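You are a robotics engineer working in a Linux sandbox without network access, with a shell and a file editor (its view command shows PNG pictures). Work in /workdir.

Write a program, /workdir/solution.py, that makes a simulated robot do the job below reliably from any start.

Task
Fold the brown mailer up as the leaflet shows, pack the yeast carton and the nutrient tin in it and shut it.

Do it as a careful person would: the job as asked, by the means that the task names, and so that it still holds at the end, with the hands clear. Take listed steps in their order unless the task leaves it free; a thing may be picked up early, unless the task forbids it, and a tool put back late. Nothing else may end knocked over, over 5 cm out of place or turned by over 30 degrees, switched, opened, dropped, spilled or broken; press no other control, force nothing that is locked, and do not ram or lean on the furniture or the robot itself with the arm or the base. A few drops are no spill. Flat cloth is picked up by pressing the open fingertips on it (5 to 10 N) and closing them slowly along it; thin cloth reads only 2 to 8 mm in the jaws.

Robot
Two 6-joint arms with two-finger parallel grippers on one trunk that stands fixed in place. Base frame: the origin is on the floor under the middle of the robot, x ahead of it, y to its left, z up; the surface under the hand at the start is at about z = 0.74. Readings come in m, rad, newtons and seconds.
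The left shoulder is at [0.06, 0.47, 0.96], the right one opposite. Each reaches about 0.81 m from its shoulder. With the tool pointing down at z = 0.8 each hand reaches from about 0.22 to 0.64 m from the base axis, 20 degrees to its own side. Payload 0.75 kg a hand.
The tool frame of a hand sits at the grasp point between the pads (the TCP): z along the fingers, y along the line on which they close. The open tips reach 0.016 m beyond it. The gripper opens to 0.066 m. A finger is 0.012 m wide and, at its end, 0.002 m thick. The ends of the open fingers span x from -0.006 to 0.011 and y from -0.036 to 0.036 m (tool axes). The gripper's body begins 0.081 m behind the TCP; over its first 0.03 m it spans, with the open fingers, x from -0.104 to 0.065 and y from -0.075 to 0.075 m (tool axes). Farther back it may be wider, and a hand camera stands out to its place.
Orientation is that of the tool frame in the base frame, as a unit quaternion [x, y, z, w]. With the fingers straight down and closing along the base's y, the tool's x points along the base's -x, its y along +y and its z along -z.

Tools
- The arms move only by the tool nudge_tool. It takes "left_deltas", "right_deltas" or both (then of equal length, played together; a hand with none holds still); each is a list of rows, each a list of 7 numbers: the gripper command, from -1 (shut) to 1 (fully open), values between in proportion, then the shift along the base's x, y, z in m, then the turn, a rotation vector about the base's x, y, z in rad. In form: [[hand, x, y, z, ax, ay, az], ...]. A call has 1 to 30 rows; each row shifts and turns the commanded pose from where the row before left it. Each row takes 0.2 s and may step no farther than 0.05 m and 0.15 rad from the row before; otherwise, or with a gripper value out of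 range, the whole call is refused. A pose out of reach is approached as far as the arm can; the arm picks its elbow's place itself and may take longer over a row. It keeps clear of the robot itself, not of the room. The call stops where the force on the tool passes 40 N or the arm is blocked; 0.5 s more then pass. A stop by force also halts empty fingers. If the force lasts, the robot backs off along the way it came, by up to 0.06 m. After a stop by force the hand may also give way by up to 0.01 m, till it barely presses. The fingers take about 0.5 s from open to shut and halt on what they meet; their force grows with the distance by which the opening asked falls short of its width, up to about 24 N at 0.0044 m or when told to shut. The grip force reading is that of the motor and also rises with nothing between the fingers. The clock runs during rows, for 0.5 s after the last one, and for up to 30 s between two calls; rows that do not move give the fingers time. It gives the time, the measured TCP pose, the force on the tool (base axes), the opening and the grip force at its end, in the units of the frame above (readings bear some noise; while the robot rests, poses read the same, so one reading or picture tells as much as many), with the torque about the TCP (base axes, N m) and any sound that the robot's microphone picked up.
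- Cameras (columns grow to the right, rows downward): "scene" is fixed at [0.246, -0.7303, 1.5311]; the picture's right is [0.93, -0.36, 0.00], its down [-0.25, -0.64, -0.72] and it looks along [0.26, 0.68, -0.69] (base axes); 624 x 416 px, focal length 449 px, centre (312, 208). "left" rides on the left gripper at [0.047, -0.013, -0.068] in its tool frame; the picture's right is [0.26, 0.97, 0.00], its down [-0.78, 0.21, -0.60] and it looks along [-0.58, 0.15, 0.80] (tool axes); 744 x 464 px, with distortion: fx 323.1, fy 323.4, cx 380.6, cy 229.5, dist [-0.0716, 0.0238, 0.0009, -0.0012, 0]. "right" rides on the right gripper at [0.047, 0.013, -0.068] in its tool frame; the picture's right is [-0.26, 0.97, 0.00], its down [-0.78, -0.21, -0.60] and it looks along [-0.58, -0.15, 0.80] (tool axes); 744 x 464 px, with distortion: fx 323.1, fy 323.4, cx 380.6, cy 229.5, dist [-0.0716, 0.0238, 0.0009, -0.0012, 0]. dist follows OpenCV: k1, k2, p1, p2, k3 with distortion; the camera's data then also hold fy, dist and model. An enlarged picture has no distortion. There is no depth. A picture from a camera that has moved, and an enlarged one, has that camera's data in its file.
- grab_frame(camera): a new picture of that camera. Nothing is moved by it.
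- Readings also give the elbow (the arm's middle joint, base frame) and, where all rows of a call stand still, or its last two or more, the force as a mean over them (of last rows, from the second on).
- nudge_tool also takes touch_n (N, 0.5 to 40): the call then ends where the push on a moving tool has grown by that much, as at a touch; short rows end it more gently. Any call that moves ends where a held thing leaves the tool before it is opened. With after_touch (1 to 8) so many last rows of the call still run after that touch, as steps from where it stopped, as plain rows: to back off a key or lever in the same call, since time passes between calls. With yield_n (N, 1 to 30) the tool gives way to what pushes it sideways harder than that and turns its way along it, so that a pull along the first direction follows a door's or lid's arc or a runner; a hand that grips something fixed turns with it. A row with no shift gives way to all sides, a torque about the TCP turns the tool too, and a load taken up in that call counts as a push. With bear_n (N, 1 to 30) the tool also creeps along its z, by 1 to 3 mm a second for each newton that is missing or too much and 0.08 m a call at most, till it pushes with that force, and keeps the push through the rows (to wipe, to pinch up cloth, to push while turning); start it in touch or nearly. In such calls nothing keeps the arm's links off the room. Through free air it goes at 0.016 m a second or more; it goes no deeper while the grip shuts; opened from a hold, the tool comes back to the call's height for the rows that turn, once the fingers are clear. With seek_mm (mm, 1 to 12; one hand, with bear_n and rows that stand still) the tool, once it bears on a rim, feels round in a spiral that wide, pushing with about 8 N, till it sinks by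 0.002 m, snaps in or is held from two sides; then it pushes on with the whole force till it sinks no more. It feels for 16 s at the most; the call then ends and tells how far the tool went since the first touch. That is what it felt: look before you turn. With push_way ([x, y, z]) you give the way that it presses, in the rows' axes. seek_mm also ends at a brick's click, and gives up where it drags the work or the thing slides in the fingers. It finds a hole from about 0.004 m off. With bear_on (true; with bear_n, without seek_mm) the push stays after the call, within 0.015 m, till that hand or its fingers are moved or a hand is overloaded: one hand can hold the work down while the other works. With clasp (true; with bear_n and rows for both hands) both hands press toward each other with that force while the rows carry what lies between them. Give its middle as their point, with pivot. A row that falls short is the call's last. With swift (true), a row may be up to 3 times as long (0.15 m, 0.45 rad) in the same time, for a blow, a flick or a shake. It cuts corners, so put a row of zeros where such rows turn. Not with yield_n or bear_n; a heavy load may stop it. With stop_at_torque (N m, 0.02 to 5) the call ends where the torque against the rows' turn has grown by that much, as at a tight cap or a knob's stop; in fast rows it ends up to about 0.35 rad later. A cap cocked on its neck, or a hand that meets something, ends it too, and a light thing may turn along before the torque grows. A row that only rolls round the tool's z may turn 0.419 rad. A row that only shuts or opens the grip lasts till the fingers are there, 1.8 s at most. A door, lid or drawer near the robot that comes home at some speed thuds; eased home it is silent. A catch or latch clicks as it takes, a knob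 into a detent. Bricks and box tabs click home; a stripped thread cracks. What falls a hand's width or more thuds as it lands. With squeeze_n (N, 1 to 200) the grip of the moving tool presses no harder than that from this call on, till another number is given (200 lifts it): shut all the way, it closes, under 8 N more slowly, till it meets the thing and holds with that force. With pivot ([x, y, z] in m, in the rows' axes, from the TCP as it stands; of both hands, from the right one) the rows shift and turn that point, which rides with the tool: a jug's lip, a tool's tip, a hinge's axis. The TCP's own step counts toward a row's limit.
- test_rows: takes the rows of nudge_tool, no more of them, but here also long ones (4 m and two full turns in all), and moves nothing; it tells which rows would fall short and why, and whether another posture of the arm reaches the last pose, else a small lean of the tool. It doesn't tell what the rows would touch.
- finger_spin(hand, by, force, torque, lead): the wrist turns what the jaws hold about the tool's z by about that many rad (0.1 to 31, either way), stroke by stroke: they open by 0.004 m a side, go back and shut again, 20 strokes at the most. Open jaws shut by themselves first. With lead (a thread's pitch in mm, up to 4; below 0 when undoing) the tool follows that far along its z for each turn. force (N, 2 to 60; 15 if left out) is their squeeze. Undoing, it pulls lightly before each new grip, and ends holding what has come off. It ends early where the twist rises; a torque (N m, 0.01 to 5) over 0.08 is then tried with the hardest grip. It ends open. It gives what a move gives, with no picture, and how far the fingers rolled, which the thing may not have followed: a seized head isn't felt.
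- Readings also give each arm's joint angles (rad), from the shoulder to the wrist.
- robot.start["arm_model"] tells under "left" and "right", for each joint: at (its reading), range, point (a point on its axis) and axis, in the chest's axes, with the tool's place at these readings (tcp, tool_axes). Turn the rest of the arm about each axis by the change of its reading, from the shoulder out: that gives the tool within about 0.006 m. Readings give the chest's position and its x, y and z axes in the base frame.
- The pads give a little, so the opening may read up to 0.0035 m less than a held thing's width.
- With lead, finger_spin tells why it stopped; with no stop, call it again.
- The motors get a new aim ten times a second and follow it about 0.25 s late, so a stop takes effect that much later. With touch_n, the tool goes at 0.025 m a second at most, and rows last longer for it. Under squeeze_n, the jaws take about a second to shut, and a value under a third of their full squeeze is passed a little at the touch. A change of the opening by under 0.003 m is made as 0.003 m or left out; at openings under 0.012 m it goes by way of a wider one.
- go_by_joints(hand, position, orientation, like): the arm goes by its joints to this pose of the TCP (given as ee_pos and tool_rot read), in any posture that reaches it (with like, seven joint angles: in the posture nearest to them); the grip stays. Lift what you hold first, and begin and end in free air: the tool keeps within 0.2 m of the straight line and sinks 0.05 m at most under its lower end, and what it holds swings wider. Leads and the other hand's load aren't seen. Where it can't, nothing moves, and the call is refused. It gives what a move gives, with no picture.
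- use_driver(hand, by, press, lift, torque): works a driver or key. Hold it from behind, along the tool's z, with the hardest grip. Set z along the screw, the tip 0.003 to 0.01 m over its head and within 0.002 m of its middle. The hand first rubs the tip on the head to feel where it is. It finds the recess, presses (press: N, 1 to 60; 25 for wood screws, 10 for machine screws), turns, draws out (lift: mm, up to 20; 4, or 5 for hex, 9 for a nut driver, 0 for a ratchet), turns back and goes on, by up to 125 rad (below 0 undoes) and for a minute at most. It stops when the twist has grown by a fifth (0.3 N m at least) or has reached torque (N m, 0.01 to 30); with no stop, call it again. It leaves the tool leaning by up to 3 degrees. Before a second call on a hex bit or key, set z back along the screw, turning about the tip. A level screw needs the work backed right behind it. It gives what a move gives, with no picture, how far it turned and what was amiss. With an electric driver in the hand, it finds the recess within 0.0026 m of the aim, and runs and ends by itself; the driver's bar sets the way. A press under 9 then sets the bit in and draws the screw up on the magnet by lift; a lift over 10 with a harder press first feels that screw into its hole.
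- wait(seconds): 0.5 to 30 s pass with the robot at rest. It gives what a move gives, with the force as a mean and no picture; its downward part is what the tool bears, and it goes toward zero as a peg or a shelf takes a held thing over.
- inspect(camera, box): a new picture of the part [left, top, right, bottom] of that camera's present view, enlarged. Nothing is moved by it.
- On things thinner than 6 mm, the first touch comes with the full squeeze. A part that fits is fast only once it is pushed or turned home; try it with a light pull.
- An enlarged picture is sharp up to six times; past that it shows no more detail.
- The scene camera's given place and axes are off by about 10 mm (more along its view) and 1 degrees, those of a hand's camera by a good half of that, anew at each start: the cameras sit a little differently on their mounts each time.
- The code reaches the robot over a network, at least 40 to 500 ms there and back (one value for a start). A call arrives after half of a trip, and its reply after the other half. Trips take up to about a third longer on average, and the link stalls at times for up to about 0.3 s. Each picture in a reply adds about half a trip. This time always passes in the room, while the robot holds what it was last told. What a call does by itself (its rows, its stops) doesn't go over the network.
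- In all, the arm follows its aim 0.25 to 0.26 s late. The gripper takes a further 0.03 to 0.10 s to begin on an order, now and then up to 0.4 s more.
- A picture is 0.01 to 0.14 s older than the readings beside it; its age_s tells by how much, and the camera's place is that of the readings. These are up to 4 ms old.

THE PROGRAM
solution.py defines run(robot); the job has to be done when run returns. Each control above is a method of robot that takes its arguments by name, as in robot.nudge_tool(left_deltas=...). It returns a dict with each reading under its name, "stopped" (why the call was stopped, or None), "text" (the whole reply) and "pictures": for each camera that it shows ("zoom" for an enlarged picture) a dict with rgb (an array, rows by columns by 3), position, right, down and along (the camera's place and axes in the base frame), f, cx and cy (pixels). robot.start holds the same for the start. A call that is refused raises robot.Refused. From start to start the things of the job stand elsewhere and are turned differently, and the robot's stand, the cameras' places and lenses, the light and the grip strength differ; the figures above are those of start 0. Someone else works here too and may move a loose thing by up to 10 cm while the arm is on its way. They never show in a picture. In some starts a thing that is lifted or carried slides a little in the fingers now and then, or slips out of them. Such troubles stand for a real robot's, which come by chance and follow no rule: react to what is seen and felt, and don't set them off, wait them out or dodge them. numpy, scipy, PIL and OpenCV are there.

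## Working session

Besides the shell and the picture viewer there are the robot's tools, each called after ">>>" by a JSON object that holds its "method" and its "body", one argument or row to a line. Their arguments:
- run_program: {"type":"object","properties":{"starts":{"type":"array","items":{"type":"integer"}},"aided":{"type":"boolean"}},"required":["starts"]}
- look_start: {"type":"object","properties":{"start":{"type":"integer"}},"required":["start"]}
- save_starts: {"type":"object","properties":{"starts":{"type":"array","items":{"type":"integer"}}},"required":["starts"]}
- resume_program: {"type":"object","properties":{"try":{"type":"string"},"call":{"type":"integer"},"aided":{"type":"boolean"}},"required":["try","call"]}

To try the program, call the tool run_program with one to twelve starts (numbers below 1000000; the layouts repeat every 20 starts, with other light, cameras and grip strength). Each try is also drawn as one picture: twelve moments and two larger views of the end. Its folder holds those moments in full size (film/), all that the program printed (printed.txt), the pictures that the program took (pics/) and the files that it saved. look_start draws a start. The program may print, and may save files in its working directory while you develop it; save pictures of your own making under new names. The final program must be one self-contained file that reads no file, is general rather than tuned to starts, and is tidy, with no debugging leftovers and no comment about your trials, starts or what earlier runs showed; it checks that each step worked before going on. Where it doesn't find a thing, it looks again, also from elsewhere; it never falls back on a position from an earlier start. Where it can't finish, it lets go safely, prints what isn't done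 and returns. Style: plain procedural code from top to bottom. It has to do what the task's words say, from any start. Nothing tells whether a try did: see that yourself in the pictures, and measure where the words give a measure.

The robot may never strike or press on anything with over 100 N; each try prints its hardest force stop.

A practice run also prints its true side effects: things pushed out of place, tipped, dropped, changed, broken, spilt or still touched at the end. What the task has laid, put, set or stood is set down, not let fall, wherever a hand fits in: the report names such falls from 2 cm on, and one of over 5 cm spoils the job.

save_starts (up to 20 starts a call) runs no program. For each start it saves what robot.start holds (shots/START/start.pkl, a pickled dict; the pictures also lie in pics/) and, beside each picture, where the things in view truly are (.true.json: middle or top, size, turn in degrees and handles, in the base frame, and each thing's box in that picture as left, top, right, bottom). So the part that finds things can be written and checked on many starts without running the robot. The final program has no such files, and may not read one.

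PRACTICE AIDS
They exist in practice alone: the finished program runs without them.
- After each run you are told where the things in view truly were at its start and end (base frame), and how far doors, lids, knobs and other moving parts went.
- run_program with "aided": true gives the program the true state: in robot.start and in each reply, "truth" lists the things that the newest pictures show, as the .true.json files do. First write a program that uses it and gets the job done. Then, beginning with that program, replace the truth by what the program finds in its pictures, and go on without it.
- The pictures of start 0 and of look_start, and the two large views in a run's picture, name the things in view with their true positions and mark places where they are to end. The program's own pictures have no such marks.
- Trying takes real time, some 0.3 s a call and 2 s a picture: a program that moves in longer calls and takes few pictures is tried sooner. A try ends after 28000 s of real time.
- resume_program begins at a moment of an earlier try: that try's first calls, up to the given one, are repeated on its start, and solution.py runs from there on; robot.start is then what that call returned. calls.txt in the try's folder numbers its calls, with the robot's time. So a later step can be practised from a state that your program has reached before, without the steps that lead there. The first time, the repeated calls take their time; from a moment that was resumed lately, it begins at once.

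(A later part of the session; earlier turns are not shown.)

>>> {"method": "run_program", "body": {
  "starts": [102,105,106,108,110,111,113,117,118,119,120,33],
  "aided": true
}}

```text
start 102: the program ran to its end; ended at 1353 s after 675 calls; force stops 0; side effects: none; picture: runs/064_start102/film.png
truly, at the start (base frame, m): brown mailer middle [0.333, -0.048, 0.741], turned -52.0 degrees; yeast carton middle [0.574, 0.276, 0.749], turned -111.0 degrees; brown mailer inside top [0.336, -0.045, 0.743], turned -52.0 degrees; nutrient tin middle [0.333, -0.323, 0.749], turned 21.0 degrees; brown mailer right front ear middle [0.333, -0.196, 0.741], turned to -0.0 degrees (shut 90.0, open 0.0); brown mailer right wall top middle [0.429, -0.173, 0.741], turned to 0.0 degrees (shut 90.0, open 0.0); brown mailer right outer wall middle [0.409, -0.146, 0.741], turned to 0.0 degrees (shut 90.0, open 0.0); brown mailer right inner wall middle [0.45, -0.199, 0.741], turned to 0.0 degrees (shut 90.0, open 0.0); brown mailer left back ear middle [0.333, 0.1, 0.741], turned to 0.0 degrees (shut 90.0, open 0.0); brown mailer front wall middle [0.26, -0.104, 0.741], turned to 0.0 degrees (shut 90.0, open 0.0); brown mailer left lid wing middle [0.414, 0.147, 0.741], turned to 0.0 degrees (shut 90.0, open 0.0); brown mailer left outer wall middle [0.257, 0.05, 0.741], turned to 0.0 degrees (shut 90.0, open 0.0); brown mailer left wall top middle [0.236, 0.077, 0.741], turned to 0.0 degrees (shut 90.0, open 0.0); brown mailer back wall middle [0.406, 0.008, 0.741], turned to -0.0 degrees (shut 90.0, open 0.0); brown mailer left inner wall middle [0.216, 0.104, 0.741], turned to 0.0 degrees (shut 90.0, open 0.0); brown mailer right back ear middle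 [0.476, -0.085, 0.741], turned to 0.0 degrees (shut 90.0, open 0.0)
truly, at the end (base frame, m): brown mailer left wall top middle [0.346, 0.174, 0.802], turned to 94.1 degrees (shut 90.0, open 0.0); brown mailer right wall top middle [0.35, -0.007, 0.802], turned to 93.8 degrees (shut 90.0, open 0.0); brown mailer left outer wall middle [0.346, 0.177, 0.772], turned to 89.6 degrees (shut 90.0, open 0.0); brown mailer left lid wing middle [0.347, 0.166, 0.778], turned to 89.0 degrees (shut 90.0, open 0.0); brown mailer right outer wall middle [0.35, -0.01, 0.772], turned to 89.6 degrees (shut 90.0, open 0.0); brown mailer left inner wall middle [0.347, 0.17, 0.772], turned to 85.2 degrees (shut 90.0, open 0.0); brown mailer right lid wing middle [0.35, 0.001, 0.778], turned to 89.0 degrees (shut 90.0, open 0.0); brown mailer right inner wall middle [0.35, -0.003, 0.772], turned to 85.5 degrees (shut 90.0, open 0.0); brown mailer lid middle [0.348, 0.084, 0.8], turned to 91.0 degrees (shut 90.0, open 0.0); brown mailer front wall middle [0.286, 0.082, 0.772], turned to 89.2 degrees (shut 90.0, open 0.0); brown mailer tuck flap middle [0.289, 0.083, 0.771], turned to 88.6 degrees (shut 90.0, open 0.0); brown mailer back wall middle [0.409, 0.085, 0.772], turned to 91.2 degrees (shut 90.0, open 0.0); mailer leaflet middle [0.627, -0.412, 0.873], turned -83.0 degrees
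truly, parts that move: brown mailer right front ear turns from 90 (shut) to 0 (open) degrees: -0 at the start, -22.2 to 146.3 on the way, 89.5 at the end; brown mailer right wall top turns from 90 (shut) to 0 (open) degrees: 0 at the start, -0.2 to 98.9 on the way, 93.8 at the end; brown mailer right outer wall turns from 90 (shut) to 0 (open) degrees: 0 at the start, 0 to 90.5 on the way, 89.6 at the end; brown mailer right inner wall turns from 90 (shut) to 0 (open) degrees: 0 at the start, 0 to 102.2 on the way, 85.5 at the end; brown mailer left back ear turns from 90 (shut) to 0 (open) degrees: 0 at the start, -1.3 to 144.8 on the way, 89.6 at the end; brown mailer front wall turns from 90 (shut) to 0 (open) degrees: 0 at the start, 0 to 146.2 on the way, 89.2 at the end; brown mailer left lid wing turns from 90 (shut) to 0 (open) degrees: 0 at the start, 0 to 152.7 on the way, 89 at the end; brown mailer left outer wall turns from 90 (shut) to 0 (open) degrees: 0 at the start, -0.1 to 90.7 on the way, 89.6 at the end
The mailer is folded, packed and shut.

start 105: the program ran to its end; ended at 1300 s after 651 calls; force stops 0; side effects: none; picture: runs/064_start105/film.png
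truly, at the start (base frame, m): brown mailer middle [0.332, 0.095, 0.741], turned -88.0 degrees; yeast carton middle [0.532, 0.331, 0.749], turned -99.0 degrees; brown mailer inside top [0.336, 0.095, 0.743], turned -88.0 degrees; nutrient tin middle [0.427, -0.234, 0.749], turned 111.0 degrees; brown mailer right wall top middle [0.337, -0.063, 0.741], turned to 0.0 degrees (shut 90.0, open 0.0); brown mailer right inner wall middle [0.337, -0.096, 0.741], turned to 0.0 degrees (shut 90.0, open 0.0); brown mailer right outer wall middle [0.336, -0.029, 0.741], turned to 0.0 degrees (shut 90.0, open 0.0); brown mailer right back ear middle [0.426, -0.02, 0.741], turned to 0.0 degrees (shut 90.0, open 0.0); brown mailer right front ear middle [0.245, -0.025, 0.741], turned to -0.0 degrees (shut 90.0, open 0.0); brown mailer back wall middle [0.425, 0.097, 0.741], turned to -0.0 degrees (shut 90.0, open 0.0); brown mailer right lid wing middle [0.519, -0.005, 0.741], turned to 0.0 degrees (shut 90.0, open 0.0); brown mailer front wall middle [0.241, 0.092, 0.741], turned to 0.0 degrees (shut 90.0, open 0.0); brown mailer left wall top middle [0.328, 0.252, 0.741], turned to 0.0 degrees (shut 90.0, open 0.0); brown mailer left outer wall middle [0.329, 0.219, 0.741], turned to 0.0 degrees (shut 90.0, open 0.0); brown mailer left inner wall middle [0.327, 0.286, 0.741], turned to 0.0 degrees (shut 90.0, open 0.0); brown mailer left back ear middle [0.42, 0.214, 0.741], turned to 0.0 degrees (shut 90.0, open 0.0)
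truly, at the end (base frame, m): brown mailer left wall top middle [0.348, 0.181, 0.802], turned to 93.1 degrees (shut 90.0, open 0.0); brown mailer right wall top middle [0.342, 0.001, 0.802], turned to 94.0 degrees (shut 90.0, open 0.0); brown mailer left outer wall middle [0.348, 0.185, 0.772], turned to 89.6 degrees (shut 90.0, open 0.0); brown mailer left lid wing middle [0.348, 0.173, 0.778], turned to 90.3 degrees (shut 90.0, open 0.0); brown mailer right outer wall middle [0.342, -0.002, 0.772], turned to 89.6 degrees (shut 90.0, open 0.0); brown mailer left inner wall middle [0.348, 0.177, 0.772], turned to 86.2 degrees (shut 90.0, open 0.0); brown mailer right lid wing middle [0.343, 0.009, 0.778], turned to 89.4 degrees (shut 90.0, open 0.0); brown mailer right inner wall middle [0.343, 0.005, 0.772], turned to 85.3 degrees (shut 90.0, open 0.0); brown mailer lid middle [0.346, 0.091, 0.8], turned to 91.1 degrees (shut 90.0, open 0.0); brown mailer front wall middle [0.283, 0.093, 0.772], turned to 89.3 degrees (shut 90.0, open 0.0); brown mailer tuck flap middle [0.286, 0.093, 0.771], turned to 88.5 degrees (shut 90.0, open 0.0); brown mailer back wall middle [0.406, 0.089, 0.772], turned to 91.1 degrees (shut 90.0, open 0.0); mailer leaflet middle [0.649, -0.277, 0.873], turned -102.0 degrees
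truly, parts that move: brown mailer right wall top turns from 90 (shut) to 0 (open) degrees: 0 at the start, -0.2 to 99.3 on the way, 94 at the end; brown mailer right inner wall turns from 90 (shut) to 0 (open) degrees: 0 at the start, 0 to 105.8 on the way, 85.3 at the end; brown mailer right outer wall turns from 90 (shut) to 0 (open) degrees: 0 at the start, -0.5 to 90.5 on the way, 89.6 at the end; brown mailer right back ear turns from 90 (shut) to 0 (open) degrees: 0 at the start, -5.6 to 147.4 on the way, 89.6 at the end; brown mailer right front ear turns from 90 (shut) to 0 (open) degrees: -0 at the start, -28.3 to 148.4 on the way, 89.5 at the end; brown mailer back wall turns from 90 (shut) to 0 (open) degrees: -0 at the start, -0 to 91.1 on the way, 91.1 at the end; brown mailer right lid wing turns from 90 (shut) to 0 (open) degrees: 0 at the start, 0 to 156 on the way, 89.4 at the end; brown mailer front wall turns from 90 (shut) to 0 (open) degrees: 0 at the start, 0 to 148.7 on the way, 89.3 at the end
The mailer is folded, packed and shut.

start 106: the program ran to its end; ended at 1281 s after 643 calls; force stops 0; side effects: none; picture: runs/064_start106/film.png
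truly, at the start (base frame, m): brown mailer middle [0.327, -0.086, 0.741], turned -90.0 degrees; yeast carton middle [0.403, 0.198, 0.749], turned 10.0 degrees; brown mailer inside top [0.331, -0.086, 0.743], turned -90.0 degrees; nutrient tin middle [0.498, -0.334, 0.749], turned -38.0 degrees; brown mailer left outer wall middle [0.326, 0.038, 0.741], turned to 0.0 degrees (shut 90.0, open 0.0); brown mailer left wall top middle [0.326, 0.072, 0.741], turned to 0.0 degrees (shut 90.0, open 0.0); mailer leaflet middle [0.686, -0.45, 0.873], turned -87.0 degrees; brown mailer left back ear middle [0.417, 0.032, 0.741], turned to 0.0 degrees (shut 90.0, open 0.0); brown mailer left inner wall middle [0.326, 0.105, 0.741], turned to 0.0 degrees (shut 90.0, open 0.0); brown mailer right back ear middle [0.418, -0.203, 0.741], turned to 0.0 degrees (shut 90.0, open 0.0); brown mailer right inner wall middle [0.328, -0.277, 0.741], turned to 0.0 degrees (shut 90.0, open 0.0); brown mailer left front ear middle [0.235, 0.031, 0.741], turned to -0.0 degrees (shut 90.0, open 0.0); brown mailer right lid wing middle [0.511, -0.19, 0.741], turned to 0.0 degrees (shut 90.0, open 0.0); brown mailer right wall top middle [0.327, -0.244, 0.741], turned to 0.0 degrees (shut 90.0, open 0.0); brown mailer back wall middle [0.419, -0.086, 0.741], turned to -0.0 degrees (shut 90.0, open 0.0); brown mailer left lid wing middle [0.51, 0.019, 0.741], turned to 0.0 degrees (shut 90.0, open 0.0)
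truly, at the end (base frame, m): brown mailer right wall top middle [0.354, 0.002, 0.802], turned to 93.5 degrees (shut 90.0, open 0.0); brown mailer left wall top middle [0.355, 0.182, 0.802], turned to 93.6 degrees (shut 90.0, open 0.0); brown mailer right outer wall middle [0.354, -0.001, 0.772], turned to 89.6 degrees (shut 90.0, open 0.0); brown mailer right lid wing middle [0.354, 0.01, 0.778], turned to 89.2 degrees (shut 90.0, open 0.0); brown mailer left outer wall middle [0.355, 0.186, 0.772], turned to 89.6 degrees (shut 90.0, open 0.0); brown mailer left lid wing middle [0.355, 0.175, 0.778], turned to 89.0 degrees (shut 90.0, open 0.0); brown mailer right inner wall middle [0.354, 0.006, 0.772], turned to 85.8 degrees (shut 90.0, open 0.0); brown mailer left inner wall middle [0.355, 0.179, 0.772], turned to 85.7 degrees (shut 90.0, open 0.0); brown mailer lid middle [0.355, 0.092, 0.8], turned to 91.0 degrees (shut 90.0, open 0.0); brown mailer front wall middle [0.292, 0.093, 0.772], turned to 89.1 degrees (shut 90.0, open 0.0); brown mailer tuck flap middle [0.295, 0.093, 0.771], turned to 88.6 degrees (shut 90.0, open 0.0); brown mailer back wall middle [0.415, 0.092, 0.772], turned to 91.2 degrees (shut 90.0, open 0.0)
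truly, parts that move: brown mailer left outer wall turns from 90 (shut) to 0 (open) degrees: 0 at the start, -0.1 to 90.5 on the way, 89.6 at the end; brown mailer left wall top turns from 90 (shut) to 0 (open) degrees: 0 at the start, 0 to 98.3 on the way, 93.6 at the end; brown mailer left back ear turns from 90 (shut) to 0 (open) degrees: 0 at the start, -0.9 to 142.3 on the way, 89.6 at the end; brown mailer left inner wall turns from 90 (shut) to 0 (open) degrees: 0 at the start, 0 to 109.7 on the way, 85.7 at the end; brown mailer right back ear turns from 90 (shut) to 0 (open) degrees: 0 at the start, -5 to 144 on the way, 89.6 at the end; brown mailer right inner wall turns from 90 (shut) to 0 (open) degrees: 0 at the start, -1.6 to 109.1 on the way, 85.8 at the end; brown mailer left front ear turns from 90 (shut) to 0 (open) degrees: -0 at the start, -27.8 to 149 on the way, 89.5 at the end; brown mailer right lid wing turns from 90 (shut) to 0 (open) degrees: 0 at the start, 0 to 155.8 on the way, 89.2 at the end
Drawing back, as the yeast carton is not where it was.
Drawing back, as the yeast carton is not where it was.
The mailer is folded, packed and shut.

start 108: the program ran to its end; ended at 1264 s after 634 calls; force stops 0; side effects: none; picture: runs/064_start108/film.png
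truly, at the start (base frame, m): brown mailer middle [0.305, -0.081, 0.741], turned -76.0 degrees; yeast carton middle [0.402, 0.321, 0.749], turned -151.0 degrees; brown mailer inside top [0.309, -0.08, 0.743], turned -76.0 degrees; nutrient tin middle [0.398, -0.375, 0.749], turned -137.0 degrees; brown mailer left back ear middle [0.364, 0.055, 0.741], turned to 0.0 degrees (shut 90.0, open 0.0); brown mailer left wall top middle [0.266, 0.072, 0.741], turned to 0.0 degrees (shut 90.0, open 0.0); brown mailer left outer wall middle [0.274, 0.039, 0.741], turned to 0.0 degrees (shut 90.0, open 0.0); brown mailer left inner wall middle [0.257, 0.104, 0.741], turned to 0.0 degrees (shut 90.0, open 0.0); brown mailer left lid wing middle [0.457, 0.066, 0.741], turned to 0.0 degrees (shut 90.0, open 0.0); brown mailer right wall top middle [0.344, -0.234, 0.741], turned to 0.0 degrees (shut 90.0, open 0.0); brown mailer right outer wall middle [0.336, -0.201, 0.741], turned to 0.0 degrees (shut 90.0, open 0.0); brown mailer right inner wall middle [0.352, -0.266, 0.741], turned to 0.0 degrees (shut 90.0, open 0.0); brown mailer right back ear middle [0.422, -0.172, 0.741], turned to 0.0 degrees (shut 90.0, open 0.0); brown mailer back wall middle [0.394, -0.058, 0.741], turned to -0.0 degrees (shut 90.0, open 0.0); brown mailer right front ear middle [0.246, -0.217, 0.741], turned to -0.0 degrees (shut 90.0, open 0.0); brown mailer lid middle [0.482, -0.036, 0.741], turned to -0.0 degrees (shut 90.0, open 0.0)
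truly, at the end (base frame, m): brown mailer left wall top middle [0.36, 0.175, 0.802], turned to 93.7 degrees (shut 90.0, open 0.0); brown mailer right wall top middle [0.357, -0.005, 0.802], turned to 94.1 degrees (shut 90.0, open 0.0); brown mailer left outer wall middle [0.36, 0.179, 0.772], turned to 89.6 degrees (shut 90.0, open 0.0); brown mailer left lid wing middle [0.36, 0.168, 0.778], turned to 89.0 degrees (shut 90.0, open 0.0); brown mailer right outer wall middle [0.357, -0.008, 0.772], turned to 89.6 degrees (shut 90.0, open 0.0); brown mailer right lid wing middle [0.357, 0.003, 0.778], turned to 89.0 degrees (shut 90.0, open 0.0); brown mailer left inner wall middle [0.36, 0.172, 0.772], turned to 85.6 degrees (shut 90.0, open 0.0); brown mailer right inner wall middle [0.357, -0.001, 0.772], turned to 85.2 degrees (shut 90.0, open 0.0); brown mailer lid middle [0.359, 0.085, 0.8], turned to 91.0 degrees (shut 90.0, open 0.0); brown mailer front wall middle [0.297, 0.086, 0.772], turned to 89.1 degrees (shut 90.0, open 0.0); brown mailer tuck flap middle [0.3, 0.086, 0.771], turned to 88.6 degrees (shut 90.0, open 0.0); brown mailer back wall middle [0.419, 0.084, 0.772], turned to 91.2 degrees (shut 90.0, open 0.0)
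truly, parts that move: brown mailer left back ear turns from 90 (shut) to 0 (open) degrees: 0 at the start, -0.8 to 144.9 on the way, 89.6 at the end; brown mailer left wall top turns from 90 (shut) to 0 (open) degrees: 0 at the start, 0 to 99 on the way, 93.7 at the end; brown mailer left outer wall turns from 90 (shut) to 0 (open) degrees: 0 at the start, 0 to 90.4 on the way, 89.6 at the end; brown mailer left inner wall turns from 90 (shut) to 0 (open) degrees: 0 at the start, 0 to 109.6 on the way, 85.6 at the end; brown mailer left lid wing turns from 90 (shut) to 0 (open) degrees: 0 at the start, 0 to 154.3 on the way, 89 at the end; brown mailer right wall top turns from 90 (shut) to 0 (open) degrees: 0 at the start, -0.2 to 99.1 on the way, 94.1 at the end; brown mailer right outer wall turns from 90 (shut) to 0 (open) degrees: 0 at the start, -0.1 to 90.5 on the way, 89.6 at the end; brown mailer right inner wall turns from 90 (shut) to 0 (open) degrees: 0 at the start, 0 to 102.4 on the way, 85.2 at the end
The mailer is folded, packed and shut.

start 110: the program ran to its end; ended at 1334 s after 618 calls; force stops 0; side effects: none; picture: runs/064_start110/film.png
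truly, at the start (base frame, m): brown mailer middle [0.269, 0.001, 0.741], turned -89.0 degrees; yeast carton middle [0.428, 0.313, 0.749], turned -61.0 degrees; nutrient tin middle [0.35, -0.369, 0.749], turned -141.0 degrees; brown mailer right back ear middle [0.362, -0.114, 0.741], turned to 0.0 degrees (shut 90.0, open 0.0); brown mailer right lid wing middle [0.455, -0.1, 0.741], turned to 0.0 degrees (shut 90.0, open 0.0); brown mailer left back ear middle [0.358, 0.12, 0.741], turned to 0.0 degrees (shut 90.0, open 0.0); brown mailer right wall top middle [0.272, -0.156, 0.741], turned to 0.0 degrees (shut 90.0, open 0.0); brown mailer left outer wall middle [0.267, 0.125, 0.741], turned to 0.0 degrees (shut 90.0, open 0.0); brown mailer right outer wall middle [0.271, -0.123, 0.741], turned to 0.0 degrees (shut 90.0, open 0.0); brown mailer right inner wall middle [0.273, -0.19, 0.741], turned to 0.0 degrees (shut 90.0, open 0.0); brown mailer left wall top middle [0.266, 0.159, 0.741], turned to 0.0 degrees (shut 90.0, open 0.0); brown mailer left inner wall middle [0.266, 0.193, 0.741], turned to 0.0 degrees (shut 90.0, open 0.0); brown mailer back wall middle [0.361, 0.003, 0.741], turned to -0.0 degrees (shut 90.0, open 0.0); brown mailer left lid wing middle [0.451, 0.109, 0.741], turned to 0.0 degrees (shut 90.0, open 0.0); brown mailer lid middle [0.452, 0.005, 0.741], turned to -0.0 degrees (shut 90.0, open 0.0); brown mailer left front ear middle [0.176, 0.117, 0.741], turned to -0.0 degrees (shut 90.0, open 0.0)
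truly, at the end (base frame, m): brown mailer right wall top middle [0.355, -0.003, 0.802], turned to 94.1 degrees (shut 90.0, open 0.0); brown mailer left wall top middle [0.356, 0.177, 0.802], turned to 94.0 degrees (shut 90.0, open 0.0); brown mailer right outer wall middle [0.355, -0.006, 0.772], turned to 89.6 degrees (shut 90.0, open 0.0); brown mailer left outer wall middle [0.356, 0.181, 0.772], turned to 89.6 degrees (shut 90.0, open 0.0); brown mailer right lid wing middle [0.355, 0.005, 0.778], turned to 89.7 degrees (shut 90.0, open 0.0); brown mailer left lid wing middle [0.356, 0.169, 0.778], turned to 90.1 degrees (shut 90.0, open 0.0); brown mailer right inner wall middle [0.355, 0.001, 0.772], turned to 85.3 degrees (shut 90.0, open 0.0); brown mailer left inner wall middle [0.356, 0.173, 0.772], turned to 85.4 degrees (shut 90.0, open 0.0); brown mailer lid middle [0.356, 0.087, 0.8], turned to 91.1 degrees (shut 90.0, open 0.0); brown mailer front wall middle [0.293, 0.087, 0.772], turned to 89.2 degrees (shut 90.0, open 0.0); brown mailer tuck flap middle [0.296, 0.087, 0.771], turned to 88.5 degrees (shut 90.0, open 0.0); brown mailer back wall middle [0.416, 0.087, 0.772], turned to 91.2 degrees (shut 90.0, open 0.0); mailer leaflet middle [0.613, -0.349, 0.873], turned -80.0 degrees
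truly, parts that move: brown mailer right back ear turns from 90 (shut) to 0 (open) degrees: 0 at the start, -5.2 to 147.7 on the way, 89.6 at the end; brown mailer right lid wing turns from 90 (shut) to 0 (open) degrees: 0 at the start, 0 to 156.3 on the way, 89.7 at the end; brown mailer left back ear turns from 90 (shut) to 0 (open) degrees: 0 at the start, -0.9 to 145.7 on the way, 89.6 at the end; brown mailer right wall top turns from 90 (shut) to 0 (open) degrees: 0 at the start, -0.2 to 99.2 on the way, 94.1 at the end; brown mailer left outer wall turns from 90 (shut) to 0 (open) degrees: 0 at the start, -0.1 to 90.4 on the way, 89.6 at the end; brown mailer right outer wall turns from 90 (shut) to 0 (open) degrees: 0 at the start, -0.3 to 90.5 on the way, 89.6 at the end; brown mailer right inner wall turns from 90 (shut) to 0 (open) degrees: 0 at the start, 0 to 102.4 on the way, 85.3 at the end; brown mailer left wall top turns from 90 (shut) to 0 (open) degrees: 0 at the start, 0 to 98.7 on the way, 94 at the end
The mailer is folded, packed and shut.

start 111: the program ran to its end; ended at 1346 s after 608 calls; force stops 0; side effects: none; picture: runs/064_start111/film.png
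truly, at the start (base frame, m): brown mailer middle [0.368, 0.081, 0.741], turned -47.0 degrees; yeast carton middle [0.334, 0.341, 0.749], turned -50.0 degrees; brown mailer inside top [0.371, 0.084, 0.743], turned -47.0 degrees; nutrient tin middle [0.303, -0.418, 0.749], turned 170.0 degrees; brown mailer right front ear middle [0.383, -0.067, 0.741], turned to -0.0 degrees (shut 90.0, open 0.0); brown mailer front wall middle [0.302, 0.018, 0.741], turned to 0.0 degrees (shut 90.0, open 0.0); brown mailer right outer wall middle [0.453, -0.009, 0.741], turned to 0.0 degrees (shut 90.0, open 0.0); brown mailer right wall top middle [0.477, -0.034, 0.741], turned to 0.0 degrees (shut 90.0, open 0.0); brown mailer right inner wall middle [0.499, -0.058, 0.741], turned to 0.0 degrees (shut 90.0, open 0.0); brown mailer left outer wall middle [0.283, 0.171, 0.741], turned to 0.0 degrees (shut 90.0, open 0.0); brown mailer left wall top middle [0.26, 0.196, 0.741], turned to 0.0 degrees (shut 90.0, open 0.0); brown mailer left back ear middle [0.354, 0.229, 0.741], turned to 0.0 degrees (shut 90.0, open 0.0); brown mailer left front ear middle [0.222, 0.104, 0.741], turned to -0.0 degrees (shut 90.0, open 0.0); brown mailer left inner wall middle [0.237, 0.22, 0.741], turned to 0.0 degrees (shut 90.0, open 0.0); brown mailer back wall middle [0.436, 0.144, 0.741], turned to -0.0 degrees (shut 90.0, open 0.0); brown mailer right back ear middle [0.515, 0.058, 0.741], turned to 0.0 degrees (shut 90.0, open 0.0)
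truly, at the end (base frame, m): brown mailer left wall top middle [0.347, 0.171, 0.802], turned to 92.3 degrees (shut 90.0, open 0.0); brown mailer right wall top middle [0.351, -0.01, 0.802], turned to 94.1 degrees (shut 90.0, open 0.0); brown mailer left outer wall middle [0.347, 0.174, 0.772], turned to 89.6 degrees (shut 90.0, open 0.0); brown mailer right outer wall middle [0.351, -0.013, 0.772], turned to 89.6 degrees (shut 90.0, open 0.0); brown mailer left lid wing middle [0.348, 0.162, 0.778], turned to 91.0 degrees (shut 90.0, open 0.0); brown mailer right lid wing middle [0.351, -0.002, 0.778], turned to 89.7 degrees (shut 90.0, open 0.0); brown mailer left inner wall middle [0.347, 0.167, 0.772], turned to 87.0 degrees (shut 90.0, open 0.0); brown mailer right inner wall middle [0.351, -0.006, 0.772], turned to 85.2 degrees (shut 90.0, open 0.0); brown mailer lid middle [0.349, 0.08, 0.8], turned to 91.0 degrees (shut 90.0, open 0.0); brown mailer front wall middle [0.287, 0.079, 0.772], turned to 89.1 degrees (shut 90.0, open 0.0); brown mailer tuck flap middle [0.29, 0.079, 0.771], turned to 88.6 degrees (shut 90.0, open 0.0); brown mailer back wall middle [0.41, 0.082, 0.772], turned to 91.2 degrees (shut 90.0, open 0.0); mailer leaflet middle [0.588, -0.385, 0.873], turned -78.0 degrees
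truly, parts that move: brown mailer right front ear turns from 90 (shut) to 0 (open) degrees: -0 at the start, -27.6 to 148.9 on the way, 89.5 at the end; brown mailer front wall turns from 90 (shut) to 0 (open) degrees: 0 at the start, 0 to 148 on the way, 89.1 at the end; brown mailer right outer wall turns from 90 (shut) to 0 (open) degrees: 0 at the start, -0.4 to 90.5 on the way, 89.6 at the end; brown mailer right wall top turns from 90 (shut) to 0 (open) degrees: 0 at the start, -0.2 to 99.2 on the way, 94.1 at the end; brown mailer right inner wall turns from 90 (shut) to 0 (open) degrees: 0 at the start, 0 to 102.1 on the way, 85.2 at the end; brown mailer left outer wall turns from 90 (shut) to 0 (open) degrees: 0 at the start, -0.1 to 90.4 on the way, 89.6 at the end; brown mailer left wall top turns from 90 (shut) to 0 (open) degrees: 0 at the start, 0 to 99 on the way, 92.3 at the end; brown mailer left back ear turns from 90 (shut) to 0 (open) degrees: 0 at the start, -0.8 to 144.2 on the way, 89.6 at the end
The mailer is folded, packed and shut.

start 113: the program ran to its end; ended at 1476 s after 650 calls; force stops 0; side effects: none; picture: runs/064_start113/film.png
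truly, at the start (base frame, m): brown mailer middle [0.277, -0.053, 0.741], turned -82.0 degrees; yeast carton middle [0.363, 0.313, 0.749], turned 116.0 degrees; brown mailer inside top [0.281, -0.053, 0.743], turned -82.0 degrees; nutrient tin middle [0.372, -0.415, 0.749], turned -22.0 degrees; brown mailer right back ear middle [0.384, -0.156, 0.741], turned to 0.0 degrees (shut 90.0, open 0.0); brown mailer right wall top middle [0.3, -0.209, 0.741], turned to 0.0 degrees (shut 90.0, open 0.0); brown mailer right inner wall middle [0.305, -0.242, 0.741], turned to 0.0 degrees (shut 90.0, open 0.0); brown mailer right outer wall middle [0.295, -0.176, 0.741], turned to 0.0 degrees (shut 90.0, open 0.0); brown mailer right lid wing middle [0.474, -0.13, 0.741], turned to 0.0 degrees (shut 90.0, open 0.0); brown mailer left outer wall middle [0.259, 0.069, 0.741], turned to 0.0 degrees (shut 90.0, open 0.0); brown mailer left wall top middle [0.255, 0.103, 0.741], turned to 0.0 degrees (shut 90.0, open 0.0); brown mailer left inner wall middle [0.25, 0.136, 0.741], turned to 0.0 degrees (shut 90.0, open 0.0); brown mailer back wall middle [0.369, -0.04, 0.741], turned to -0.0 degrees (shut 90.0, open 0.0); brown mailer right front ear middle [0.205, -0.182, 0.741], turned to -0.0 degrees (shut 90.0, open 0.0); brown mailer left back ear middle [0.35, 0.076, 0.741], turned to 0.0 degrees (shut 90.0, open 0.0); brown mailer left front ear middle [0.171, 0.05, 0.741], turned to -0.0 degrees (shut 90.0, open 0.0)
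truly, at the end (base frame, m): brown mailer left wall top middle [0.348, 0.181, 0.802], turned to 93.8 degrees (shut 90.0, open 0.0); brown mailer right wall top middle [0.359, 0.001, 0.802], turned to 92.9 degrees (shut 90.0, open 0.0); brown mailer left outer wall middle [0.348, 0.184, 0.772], turned to 89.6 degrees (shut 90.0, open 0.0); brown mailer right outer wall middle [0.36, -0.003, 0.772], turned to 89.6 degrees (shut 90.0, open 0.0); brown mailer left lid wing middle [0.349, 0.173, 0.778], turned to 89.7 degrees (shut 90.0, open 0.0); brown mailer right lid wing middle [0.359, 0.01, 0.778], turned to 91.7 degrees (shut 90.0, open 0.0); brown mailer left inner wall middle [0.348, 0.177, 0.772], turned to 85.6 degrees (shut 90.0, open 0.0); brown mailer right inner wall middle [0.359, 0.005, 0.772], turned to 86.4 degrees (shut 90.0, open 0.0); brown mailer lid middle [0.354, 0.091, 0.8], turned to 91.1 degrees (shut 90.0, open 0.0); brown mailer front wall middle [0.292, 0.087, 0.772], turned to 89.3 degrees (shut 90.0, open 0.0); brown mailer tuck flap middle [0.295, 0.087, 0.771], turned to 88.5 degrees (shut 90.0, open 0.0); brown mailer back wall middle [0.414, 0.095, 0.772], turned to 91.1 degrees (shut 90.0, open 0.0); mailer leaflet middle [0.588, -0.387, 0.873], turned -91.0 degrees
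truly, parts that move: brown mailer right back ear turns from 90 (shut) to 0 (open) degrees: 0 at the start, -6.4 to 146 on the way, 89.6 at the end; brown mailer right wall top turns from 90 (shut) to 0 (open) degrees: 0 at the start, -0.2 to 99.2 on the way, 92.9 at the end; brown mailer right inner wall turns from 90 (shut) to 0 (open) degrees: 0 at the start, 0 to 109.5 on the way, 86.4 at the end; brown mailer right outer wall turns from 90 (shut) to 0 (open) degrees: 0 at the start, 0 to 90.5 on the way, 89.6 at the end; brown mailer right lid wing turns from 90 (shut) to 0 (open) degrees: 0 at the start, -0.1 to 159.3 on the way, 91.7 at the end; brown mailer left outer wall turns from 90 (shut) to 0 (open) degrees: 0 at the start, -0.1 to 90.4 on the way, 89.6 at the end; brown mailer left wall top turns from 90 (shut) to 0 (open) degrees: 0 at the start, 0 to 98.3 on the way, 93.8 at the end; brown mailer left inner wall turns from 90 (shut) to 0 (open) degrees: 0 at the start, 0 to 100.8 on the way, 85.6 at the end
The mailer is folded, packed and shut.

start 117: the program ran to its end; ended at 1256 s after 641 calls; force stops 0; side effects: none; picture: runs/064_start117/film.png
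truly, at the start (base frame, m): brown mailer middle [0.288, 0.029, 0.741], turned -72.0 degrees; yeast carton middle [0.343, 0.436, 0.749], turned 56.0 degrees; brown mailer inside top [0.292, 0.03, 0.743], turned -72.0 degrees; nutrient tin middle [0.469, -0.165, 0.749], turned -50.0 degrees; brown mailer right outer wall middle [0.325, -0.089, 0.741], turned to 0.0 degrees (shut 90.0, open 0.0); brown mailer right back ear middle [0.41, -0.055, 0.741], turned to 0.0 degrees (shut 90.0, open 0.0); brown mailer right wall top middle [0.336, -0.122, 0.741], turned to 0.0 degrees (shut 90.0, open 0.0); brown mailer back wall middle [0.376, 0.057, 0.741], turned to -0.0 degrees (shut 90.0, open 0.0); brown mailer right inner wall middle [0.346, -0.153, 0.741], turned to 0.0 degrees (shut 90.0, open 0.0); brown mailer right front ear middle [0.237, -0.11, 0.741], turned to -0.0 degrees (shut 90.0, open 0.0); brown mailer right lid wing middle [0.494, -0.015, 0.741], turned to 0.0 degrees (shut 90.0, open 0.0); brown mailer front wall middle [0.2, 0.001, 0.741], turned to 0.0 degrees (shut 90.0, open 0.0); brown mailer lid middle [0.462, 0.084, 0.741], turned to -0.0 degrees (shut 90.0, open 0.0); brown mailer left back ear middle [0.339, 0.168, 0.741], turned to 0.0 degrees (shut 90.0, open 0.0); brown mailer left lid wing middle [0.431, 0.184, 0.741], turned to 0.0 degrees (shut 90.0, open 0.0); brown mailer left outer wall middle [0.25, 0.147, 0.741], turned to 0.0 degrees (shut 90.0, open 0.0)
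truly, at the end (base frame, m): brown mailer left wall top middle [0.36, 0.172, 0.802], turned to 94.1 degrees (shut 90.0, open 0.0); brown mailer right wall top middle [0.35, -0.008, 0.802], turned to 94.1 degrees (shut 90.0, open 0.0); brown mailer left lid wing middle [0.359, 0.164, 0.779], turned to 88.9 degrees (shut 90.0, open 0.0); brown mailer left outer wall middle [0.36, 0.176, 0.772], turned to 89.6 degrees (shut 90.0, open 0.0); brown mailer right lid wing middle [0.349, 0.0, 0.779], turned to 89.8 degrees (shut 90.0, open 0.0); brown mailer right outer wall middle [0.349, -0.011, 0.772], turned to 89.6 degrees (shut 90.0, open 0.0); brown mailer left inner wall middle [0.36, 0.168, 0.772], turned to 85.2 degrees (shut 90.0, open 0.0); brown mailer right inner wall middle [0.35, -0.004, 0.772], turned to 85.2 degrees (shut 90.0, open 0.0); brown mailer lid middle [0.355, 0.082, 0.802], turned to 89.5 degrees (shut 90.0, open 0.0); brown mailer tuck flap middle [0.296, 0.086, 0.774], turned to 90.2 degrees (shut 90.0, open 0.0); brown mailer front wall middle [0.293, 0.086, 0.772], turned to 89.1 degrees (shut 90.0, open 0.0); brown mailer back wall middle [0.416, 0.079, 0.772], turned to 91.2 degrees (shut 90.0, open 0.0); mailer leaflet middle [0.661, -0.369, 0.873], turned -90.0 degrees
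truly, parts that move: brown mailer right outer wall turns from 90 (shut) to 0 (open) degrees: 0 at the start, -0.2 to 90.5 on the way, 89.6 at the end; brown mailer right back ear turns from 90 (shut) to 0 (open) degrees: 0 at the start, -5.8 to 148.7 on the way, 89.6 at the end; brown mailer right wall top turns from 90 (shut) to 0 (open) degrees: 0 at the start, -0.2 to 99.3 on the way, 94.1 at the end; brown mailer back wall turns from 90 (shut) to 0 (open) degrees: -0 at the start, -0 to 91.2 on the way, 91.2 at the end; brown mailer right inner wall turns from 90 (shut) to 0 (open) degrees: 0 at the start, 0 to 109.3 on the way, 85.2 at the end; brown mailer right front ear turns from 90 (shut) to 0 (open) degrees: -0 at the start, -22.4 to 148.1 on the way, 89.5 at the end; brown mailer right lid wing turns from 90 (shut) to 0 (open) degrees: 0 at the start, 0 to 156.7 on the way, 89.8 at the end; brown mailer front wall turns from 90 (shut) to 0 (open) degrees: 0 at the start, 0 to 146.2 on the way, 89.1 at the end
The mailer is folded, packed and shut.

start 118: the program ran to its end; ended at 1290 s after 640 calls; force stops 0; side effects: none; picture: runs/064_start118/film.png
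truly, at the start (base frame, m): brown mailer middle [0.313, -0.033, 0.741], turned -60.0 degrees; yeast carton middle [0.396, 0.275, 0.749], turned 107.0 degrees; brown mailer inside top [0.316, -0.031, 0.743], turned -60.0 degrees; nutrient tin middle [0.278, -0.319, 0.749], turned -65.0 degrees; brown mailer right wall top middle [0.391, -0.17, 0.741], turned to 0.0 degrees (shut 90.0, open 0.0); brown mailer right inner wall middle [0.407, -0.199, 0.741], turned to 0.0 degrees (shut 90.0, open 0.0); brown mailer right outer wall middle [0.374, -0.141, 0.741], turned to 0.0 degrees (shut 90.0, open 0.0); brown mailer right front ear middle [0.292, -0.18, 0.741], turned to -0.0 degrees (shut 90.0, open 0.0); brown mailer right back ear middle [0.45, -0.09, 0.741], turned to 0.0 degrees (shut 90.0, open 0.0); brown mailer left back ear middle [0.334, 0.114, 0.741], turned to 0.0 degrees (shut 90.0, open 0.0); brown mailer front wall middle [0.233, -0.078, 0.741], turned to 0.0 degrees (shut 90.0, open 0.0); brown mailer left lid wing middle [0.421, 0.149, 0.741], turned to 0.0 degrees (shut 90.0, open 0.0); brown mailer left outer wall middle [0.252, 0.075, 0.741], turned to 0.0 degrees (shut 90.0, open 0.0); brown mailer left wall top middle [0.235, 0.104, 0.741], turned to 0.0 degrees (shut 90.0, open 0.0); brown mailer left inner wall middle [0.219, 0.133, 0.741], turned to 0.0 degrees (shut 90.0, open 0.0); brown mailer back wall middle [0.393, 0.013, 0.741], turned to -0.0 degrees (shut 90.0, open 0.0)
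truly, at the end (base frame, m): brown mailer left wall top middle [0.365, 0.173, 0.802], turned to 94.0 degrees (shut 90.0, open 0.0); brown mailer right wall top middle [0.36, -0.007, 0.802], turned to 94.1 degrees (shut 90.0, open 0.0); brown mailer left outer wall middle [0.365, 0.176, 0.772], turned to 89.6 degrees (shut 90.0, open 0.0); brown mailer left lid wing middle [0.365, 0.165, 0.778], turned to 90.2 degrees (shut 90.0, open 0.0); brown mailer right outer wall middle [0.36, -0.011, 0.772], turned to 89.6 degrees (shut 90.0, open 0.0); brown mailer left inner wall middle [0.365, 0.169, 0.772], turned to 85.3 degrees (shut 90.0, open 0.0); brown mailer right lid wing middle [0.36, 0.001, 0.778], turned to 90.0 degrees (shut 90.0, open 0.0); brown mailer right inner wall middle [0.36, -0.004, 0.772], turned to 85.2 degrees (shut 90.0, open 0.0); brown mailer lid middle [0.363, 0.083, 0.8], turned to 91.2 degrees (shut 90.0, open 0.0); brown mailer front wall middle [0.301, 0.084, 0.772], turned to 89.3 degrees (shut 90.0, open 0.0); brown mailer tuck flap middle [0.304, 0.084, 0.771], turned to 88.4 degrees (shut 90.0, open 0.0); brown mailer back wall middle [0.423, 0.081, 0.772], turned to 91.0 degrees (shut 90.0, open 0.0); mailer leaflet middle [0.597, -0.365, 0.873], turned -85.0 degrees
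truly, parts that move: brown mailer right wall top turns from 90 (shut) to 0 (open) degrees: 0 at the start, -0.3 to 99.3 on the way, 94.1 at the end; brown mailer right inner wall turns from 90 (shut) to 0 (open) degrees: 0 at the start, 0 to 100.6 on the way, 85.2 at the end; brown mailer right outer wall turns from 90 (shut) to 0 (open) degrees: 0 at the start, 0 to 90.5 on the way, 89.6 at the end; brown mailer right front ear turns from 90 (shut) to 0 (open) degrees: -0 at the start, -27 to 147.1 on the way, 89.5 at the end; brown mailer right back ear turns from 90 (shut) to 0 (open) degrees: 0 at the start, -5.8 to 145.6 on the way, 89.6 at the end; brown mailer left back ear turns from 90 (shut) to 0 (open) degrees: 0 at the start, -0.9 to 146.2 on the way, 89.6 at the end; brown mailer front wall turns from 90 (shut) to 0 (open) degrees: 0 at the start, 0 to 147.9 on the way, 89.3 at the end; brown mailer left lid wing turns from 90 (shut) to 0 (open) degrees: 0 at the start, 0 to 157 on the way, 90.2 at the end
The mailer is folded, packed and shut.

start 119: the program ran to its end; ended at 1358 s after 714 calls; force stops 0; side effects: none; picture: runs/064_start119/film.png
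truly, at the start (base frame, m): brown mailer middle [0.284, -0.024, 0.741], turned -83.0 degrees; yeast carton middle [0.32, 0.316, 0.749], turned -159.0 degrees; brown mailer inside top [0.288, -0.023, 0.743], turned -83.0 degrees; nutrient tin middle [0.445, -0.203, 0.749], turned 13.0 degrees; brown mailer right outer wall middle [0.3, -0.147, 0.741], turned to 0.0 degrees (shut 90.0, open 0.0); brown mailer right wall top middle [0.305, -0.18, 0.741], turned to 0.0 degrees (shut 90.0, open 0.0); brown mailer left back ear middle [0.359, 0.104, 0.741], turned to 0.0 degrees (shut 90.0, open 0.0); brown mailer left inner wall middle [0.26, 0.166, 0.741], turned to 0.0 degrees (shut 90.0, open 0.0); brown mailer right back ear middle [0.389, -0.128, 0.741], turned to 0.0 degrees (shut 90.0, open 0.0); brown mailer right inner wall middle [0.309, -0.213, 0.741], turned to 0.0 degrees (shut 90.0, open 0.0); brown mailer left wall top middle [0.264, 0.133, 0.741], turned to 0.0 degrees (shut 90.0, open 0.0); brown mailer left lid wing middle [0.453, 0.104, 0.741], turned to 0.0 degrees (shut 90.0, open 0.0); brown mailer left outer wall middle [0.268, 0.099, 0.741], turned to 0.0 degrees (shut 90.0, open 0.0); brown mailer right front ear middle [0.209, -0.152, 0.741], turned to -0.0 degrees (shut 90.0, open 0.0); brown mailer back wall middle [0.376, -0.012, 0.741], turned to -0.0 degrees (shut 90.0, open 0.0); brown mailer right lid wing middle [0.48, -0.104, 0.741], turned to 0.0 degrees (shut 90.0, open 0.0)
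truly, at the end (base frame, m): brown mailer middle [0.358, 0.09, 0.741], turned -93.0 degrees; brown mailer left wall top middle [0.363, 0.181, 0.802], turned to 92.8 degrees (shut 90.0, open 0.0); brown mailer right wall top middle [0.354, 0.0, 0.802], turned to 93.6 degrees (shut 90.0, open 0.0); brown mailer left outer wall middle [0.363, 0.184, 0.772], turned to 89.6 degrees (shut 90.0, open 0.0); brown mailer left lid wing middle [0.362, 0.172, 0.778], turned to 91.3 degrees (shut 90.0, open 0.0); brown mailer right outer wall middle [0.354, -0.003, 0.772], turned to 89.6 degrees (shut 90.0, open 0.0); brown mailer left inner wall middle [0.362, 0.177, 0.772], turned to 86.5 degrees (shut 90.0, open 0.0); brown mailer right lid wing middle [0.355, 0.009, 0.778], turned to 90.8 degrees (shut 90.0, open 0.0); brown mailer right inner wall middle [0.354, 0.004, 0.772], turned to 85.7 degrees (shut 90.0, open 0.0); brown mailer lid middle [0.359, 0.09, 0.8], turned to 91.0 degrees (shut 90.0, open 0.0); brown mailer front wall middle [0.297, 0.093, 0.772], turned to 89.1 degrees (shut 90.0, open 0.0); brown mailer tuck flap middle [0.3, 0.093, 0.771], turned to 88.6 degrees (shut 90.0, open 0.0); brown mailer back wall middle [0.419, 0.088, 0.772], turned to 91.2 degrees (shut 90.0, open 0.0); mailer leaflet middle [0.628, -0.4, 0.873], turned -96.0 degrees
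truly, parts that move: brown mailer right outer wall turns from 90 (shut) to 0 (open) degrees: 0 at the start, -0.1 to 90.5 on the way, 89.6 at the end; brown mailer right wall top turns from 90 (shut) to 0 (open) degrees: 0 at the start, -0.2 to 99 on the way, 93.6 at the end; brown mailer left back ear turns from 90 (shut) to 0 (open) degrees: 0 at the start, -1 to 143.6 on the way, 89.6 at the end; brown mailer left inner wall turns from 90 (shut) to 0 (open) degrees: 0 at the start, 0 to 110 on the way, 86.5 at the end; brown mailer right back ear turns from 90 (shut) to 0 (open) degrees: 0 at the start, -6.7 to 147 on the way, 89.6 at the end; brown mailer right inner wall turns from 90 (shut) to 0 (open) degrees: 0 at the start, 0 to 108.4 on the way, 85.7 at the end; brown mailer left wall top turns from 90 (shut) to 0 (open) degrees: 0 at the start, 0 to 98.9 on the way, 92.8 at the end; brown mailer left lid wing turns from 90 (shut) to 0 (open) degrees: 0 at the start, 0 to 159.3 on the way, 91.3 at the end
Drawing back, as the yeast carton is not where it was.
The mailer is folded, packed and shut.

start 120: the program ran to its end; ended at 120 s after 76 calls; force stops 0; side effects: none; picture: runs/064_start120/film.png
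truly, at the start (base frame, m): brown mailer middle [0.336, 0.055, 0.741], turned -100.0 degrees; yeast carton middle [0.536, 0.36, 0.749], turned -179.0 degrees; brown mailer inside top [0.34, 0.054, 0.743], turned -100.0 degrees; nutrient tin middle [0.466, -0.263, 0.749], turned 156.0 degrees; brown mailer right outer wall middle [0.314, -0.067, 0.741], turned to 0.0 degrees (shut 90.0, open 0.0); brown mailer right wall top middle [0.309, -0.101, 0.741], turned to 0.0 degrees (shut 90.0, open 0.0); brown mailer right front ear middle [0.226, -0.045, 0.741], turned to -0.0 degrees (shut 90.0, open 0.0); brown mailer right inner wall middle [0.303, -0.134, 0.741], turned to 0.0 degrees (shut 90.0, open 0.0); brown mailer right back ear middle [0.405, -0.076, 0.741], turned to 0.0 degrees (shut 90.0, open 0.0); brown mailer front wall middle [0.245, 0.071, 0.741], turned to 0.0 degrees (shut 90.0, open 0.0); brown mailer back wall middle [0.427, 0.039, 0.741], turned to -0.0 degrees (shut 90.0, open 0.0); brown mailer left wall top middle [0.363, 0.21, 0.741], turned to 0.0 degrees (shut 90.0, open 0.0); brown mailer left inner wall middle [0.369, 0.243, 0.741], turned to 0.0 degrees (shut 90.0, open 0.0); brown mailer left outer wall middle [0.357, 0.177, 0.741], turned to 0.0 degrees (shut 90.0, open 0.0); brown mailer left front ear middle [0.267, 0.186, 0.741], turned to -0.0 degrees (shut 90.0, open 0.0); brown mailer left back ear middle [0.445, 0.155, 0.741], turned to 0.0 degrees (shut 90.0, open 0.0)
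truly, at the end (base frame, m): brown mailer middle [0.336, 0.055, 0.741], turned -100.0 degrees; yeast carton middle [0.536, 0.36, 0.749], turned -179.0 degrees; brown mailer inside top [0.34, 0.054, 0.743], turned -100.0 degrees; nutrient tin middle [0.466, -0.263, 0.749], turned 156.0 degrees; brown mailer left inner wall middle [0.369, 0.243, 0.741], turned to 0.0 degrees (shut 90.0, open 0.0); brown mailer right inner wall middle [0.303, -0.134, 0.741], turned to 0.0 degrees (shut 90.0, open 0.0); brown mailer left wall top middle [0.363, 0.21, 0.741], turned to 0.0 degrees (shut 90.0, open 0.0); brown mailer right wall top middle [0.309, -0.101, 0.741], turned to 0.0 degrees (shut 90.0, open 0.0); brown mailer left outer wall middle [0.357, 0.177, 0.741], turned to 0.0 degrees (shut 90.0, open 0.0); brown mailer left front ear middle [0.267, 0.186, 0.741], turned to -0.0 degrees (shut 90.0, open 0.0); brown mailer right outer wall middle [0.314, -0.067, 0.741], turned to 0.0 degrees (shut 90.0, open 0.0); brown mailer right back ear middle [0.405, -0.076, 0.741], turned to 0.0 degrees (shut 90.0, open 0.0); brown mailer left back ear middle [0.445, 0.155, 0.741], turned to 0.0 degrees (shut 90.0, open 0.0); brown mailer right front ear middle [0.226, -0.045, 0.741], turned to -0.0 degrees (shut 90.0, open 0.0); brown mailer right lid wing middle [0.499, -0.08, 0.741], turned to 0.0 degrees (shut 90.0, open 0.0); brown mailer front wall middle [0.245, 0.071, 0.741], turned to 0.0 degrees (shut 90.0, open 0.0)
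truly, parts that move: brown mailer right outer wall turns from 90 (shut) to 0 (open) degrees: 0 at the start, 0 to 0 on the way, 0 at the end; brown mailer right wall top turns from 90 (shut) to 0 (open) degrees: 0 at the start, 0 to 0 on the way, 0 at the end; brown mailer right front ear turns from 90 (shut) to 0 (open) degrees: -0 at the start, -0 to -0 on the way, -0 at the end; brown mailer right inner wall turns from 90 (shut) to 0 (open) degrees: 0 at the start, 0 to 0 on the way, 0 at the end; brown mailer right back ear turns from 90 (shut) to 0 (open) degrees: 0 at the start, 0 to 0 on the way, 0 at the end; brown mailer front wall turns from 90 (shut) to 0 (open) degrees: 0 at the start, 0 to 0 on the way, 0 at the end; brown mailer back wall turns from 90 (shut) to 0 (open) degrees: -0 at the start, -0 to -0 on the way, -0 at the end; brown mailer left wall top turns from 90 (shut) to 0 (open) degrees: 0 at the start, 0 to 0 on the way, 0 at the end
Not done: folding the mailer, packing the yeast carton, packing the nutrient tin, shutting the lid (the cameras' views of the flat mailer did not agree).

start 33: the program ran to its end; ended at 1477 s after 660 calls; force stops 1, the hardest at 46 N; side effects: none; picture: runs/064_start33/film.png
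truly, at the start (base frame, m): brown mailer middle [0.277, -0.053, 0.741], turned -82.0 degrees; yeast carton middle [0.363, 0.313, 0.749], turned 116.0 degrees; brown mailer inside top [0.281, -0.053, 0.743], turned -82.0 degrees; nutrient tin middle [0.371, -0.415, 0.749], turned -22.0 degrees; mailer leaflet middle [0.588, -0.387, 0.873], turned -91.0 degrees; brown mailer left back ear middle [0.35, 0.076, 0.741], turned to 0.0 degrees (shut 90.0, open 0.0); brown mailer left outer wall middle [0.259, 0.069, 0.741], turned to 0.0 degrees (shut 90.0, open 0.0); brown mailer left wall top middle [0.255, 0.103, 0.741], turned to 0.0 degrees (shut 90.0, open 0.0); brown mailer left lid wing middle [0.444, 0.077, 0.741], turned to 0.0 degrees (shut 90.0, open 0.0); brown mailer left inner wall middle [0.25, 0.136, 0.741], turned to 0.0 degrees (shut 90.0, open 0.0); brown mailer back wall middle [0.369, -0.04, 0.741], turned to -0.0 degrees (shut 90.0, open 0.0); brown mailer lid middle [0.458, -0.027, 0.741], turned to -0.0 degrees (shut 90.0, open 0.0); brown mailer left front ear middle [0.171, 0.05, 0.741], turned to -0.0 degrees (shut 90.0, open 0.0); brown mailer right inner wall middle [0.305, -0.243, 0.741], turned to 0.0 degrees (shut 90.0, open 0.0); brown mailer right back ear middle [0.384, -0.156, 0.741], turned to 0.0 degrees (shut 90.0, open 0.0); brown mailer front wall middle [0.187, -0.067, 0.741], turned to 0.0 degrees (shut 90.0, open 0.0)
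truly, at the end (base frame, m): brown mailer left wall top middle [0.353, 0.183, 0.802], turned to 94.0 degrees (shut 90.0, open 0.0); brown mailer right wall top middle [0.357, 0.003, 0.802], turned to 94.1 degrees (shut 90.0, open 0.0); brown mailer left outer wall middle [0.352, 0.186, 0.772], turned to 89.6 degrees (shut 90.0, open 0.0); brown mailer right outer wall middle [0.357, -0.001, 0.772], turned to 89.6 degrees (shut 90.0, open 0.0); brown mailer right lid wing middle [0.356, 0.011, 0.779], turned to 90.0 degrees (shut 90.0, open 0.0); brown mailer left lid wing middle [0.352, 0.174, 0.779], turned to 91.0 degrees (shut 90.0, open 0.0); brown mailer left inner wall middle [0.353, 0.179, 0.772], turned to 85.3 degrees (shut 90.0, open 0.0); brown mailer right inner wall middle [0.357, 0.006, 0.772], turned to 85.2 degrees (shut 90.0, open 0.0); brown mailer lid middle [0.355, 0.093, 0.801], turned to 89.9 degrees (shut 90.0, open 0.0); brown mailer tuck flap middle [0.296, 0.091, 0.773], turned to 89.7 degrees (shut 90.0, open 0.0); brown mailer front wall middle [0.293, 0.091, 0.772], turned to 89.1 degrees (shut 90.0, open 0.0); brown mailer back wall middle [0.416, 0.094, 0.772], turned to 91.2 degrees (shut 90.0, open 0.0); mailer leaflet middle [0.588, -0.387, 0.873], turned -91.0 degrees
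truly, parts that move: brown mailer left back ear turns from 90 (shut) to 0 (open) degrees: 0 at the start, -0.8 to 143.6 on the way, 89.6 at the end; brown mailer left outer wall turns from 90 (shut) to 0 (open) degrees: 0 at the start, -0.1 to 90.4 on the way, 89.6 at the end; brown mailer left wall top turns from 90 (shut) to 0 (open) degrees: 0 at the start, 0 to 98.1 on the way, 94 at the end; brown mailer left lid wing turns from 90 (shut) to 0 (open) degrees: 0 at the start, 0 to 158.2 on the way, 91 at the end; brown mailer left inner wall turns from 90 (shut) to 0 (open) degrees: 0 at the start, 0 to 109.7 on the way, 85.3 at the end; brown mailer back wall turns from 90 (shut) to 0 (open) degrees: -0 at the start, -0 to 91.2 on the way, 91.2 at the end; brown mailer lid turns from 90 (shut) to 0 (open) degrees: -0 at the start, -4.2 to 89.9 on the way, 89.9 at the end; brown mailer left front ear turns from 90 (shut) to 0 (open) degrees: -0 at the start, -27.8 to 145.8 on the way, 89.5 at the end
Drawing back, as a hand was stopped on its way.
The mailer is folded, packed and shut.
```

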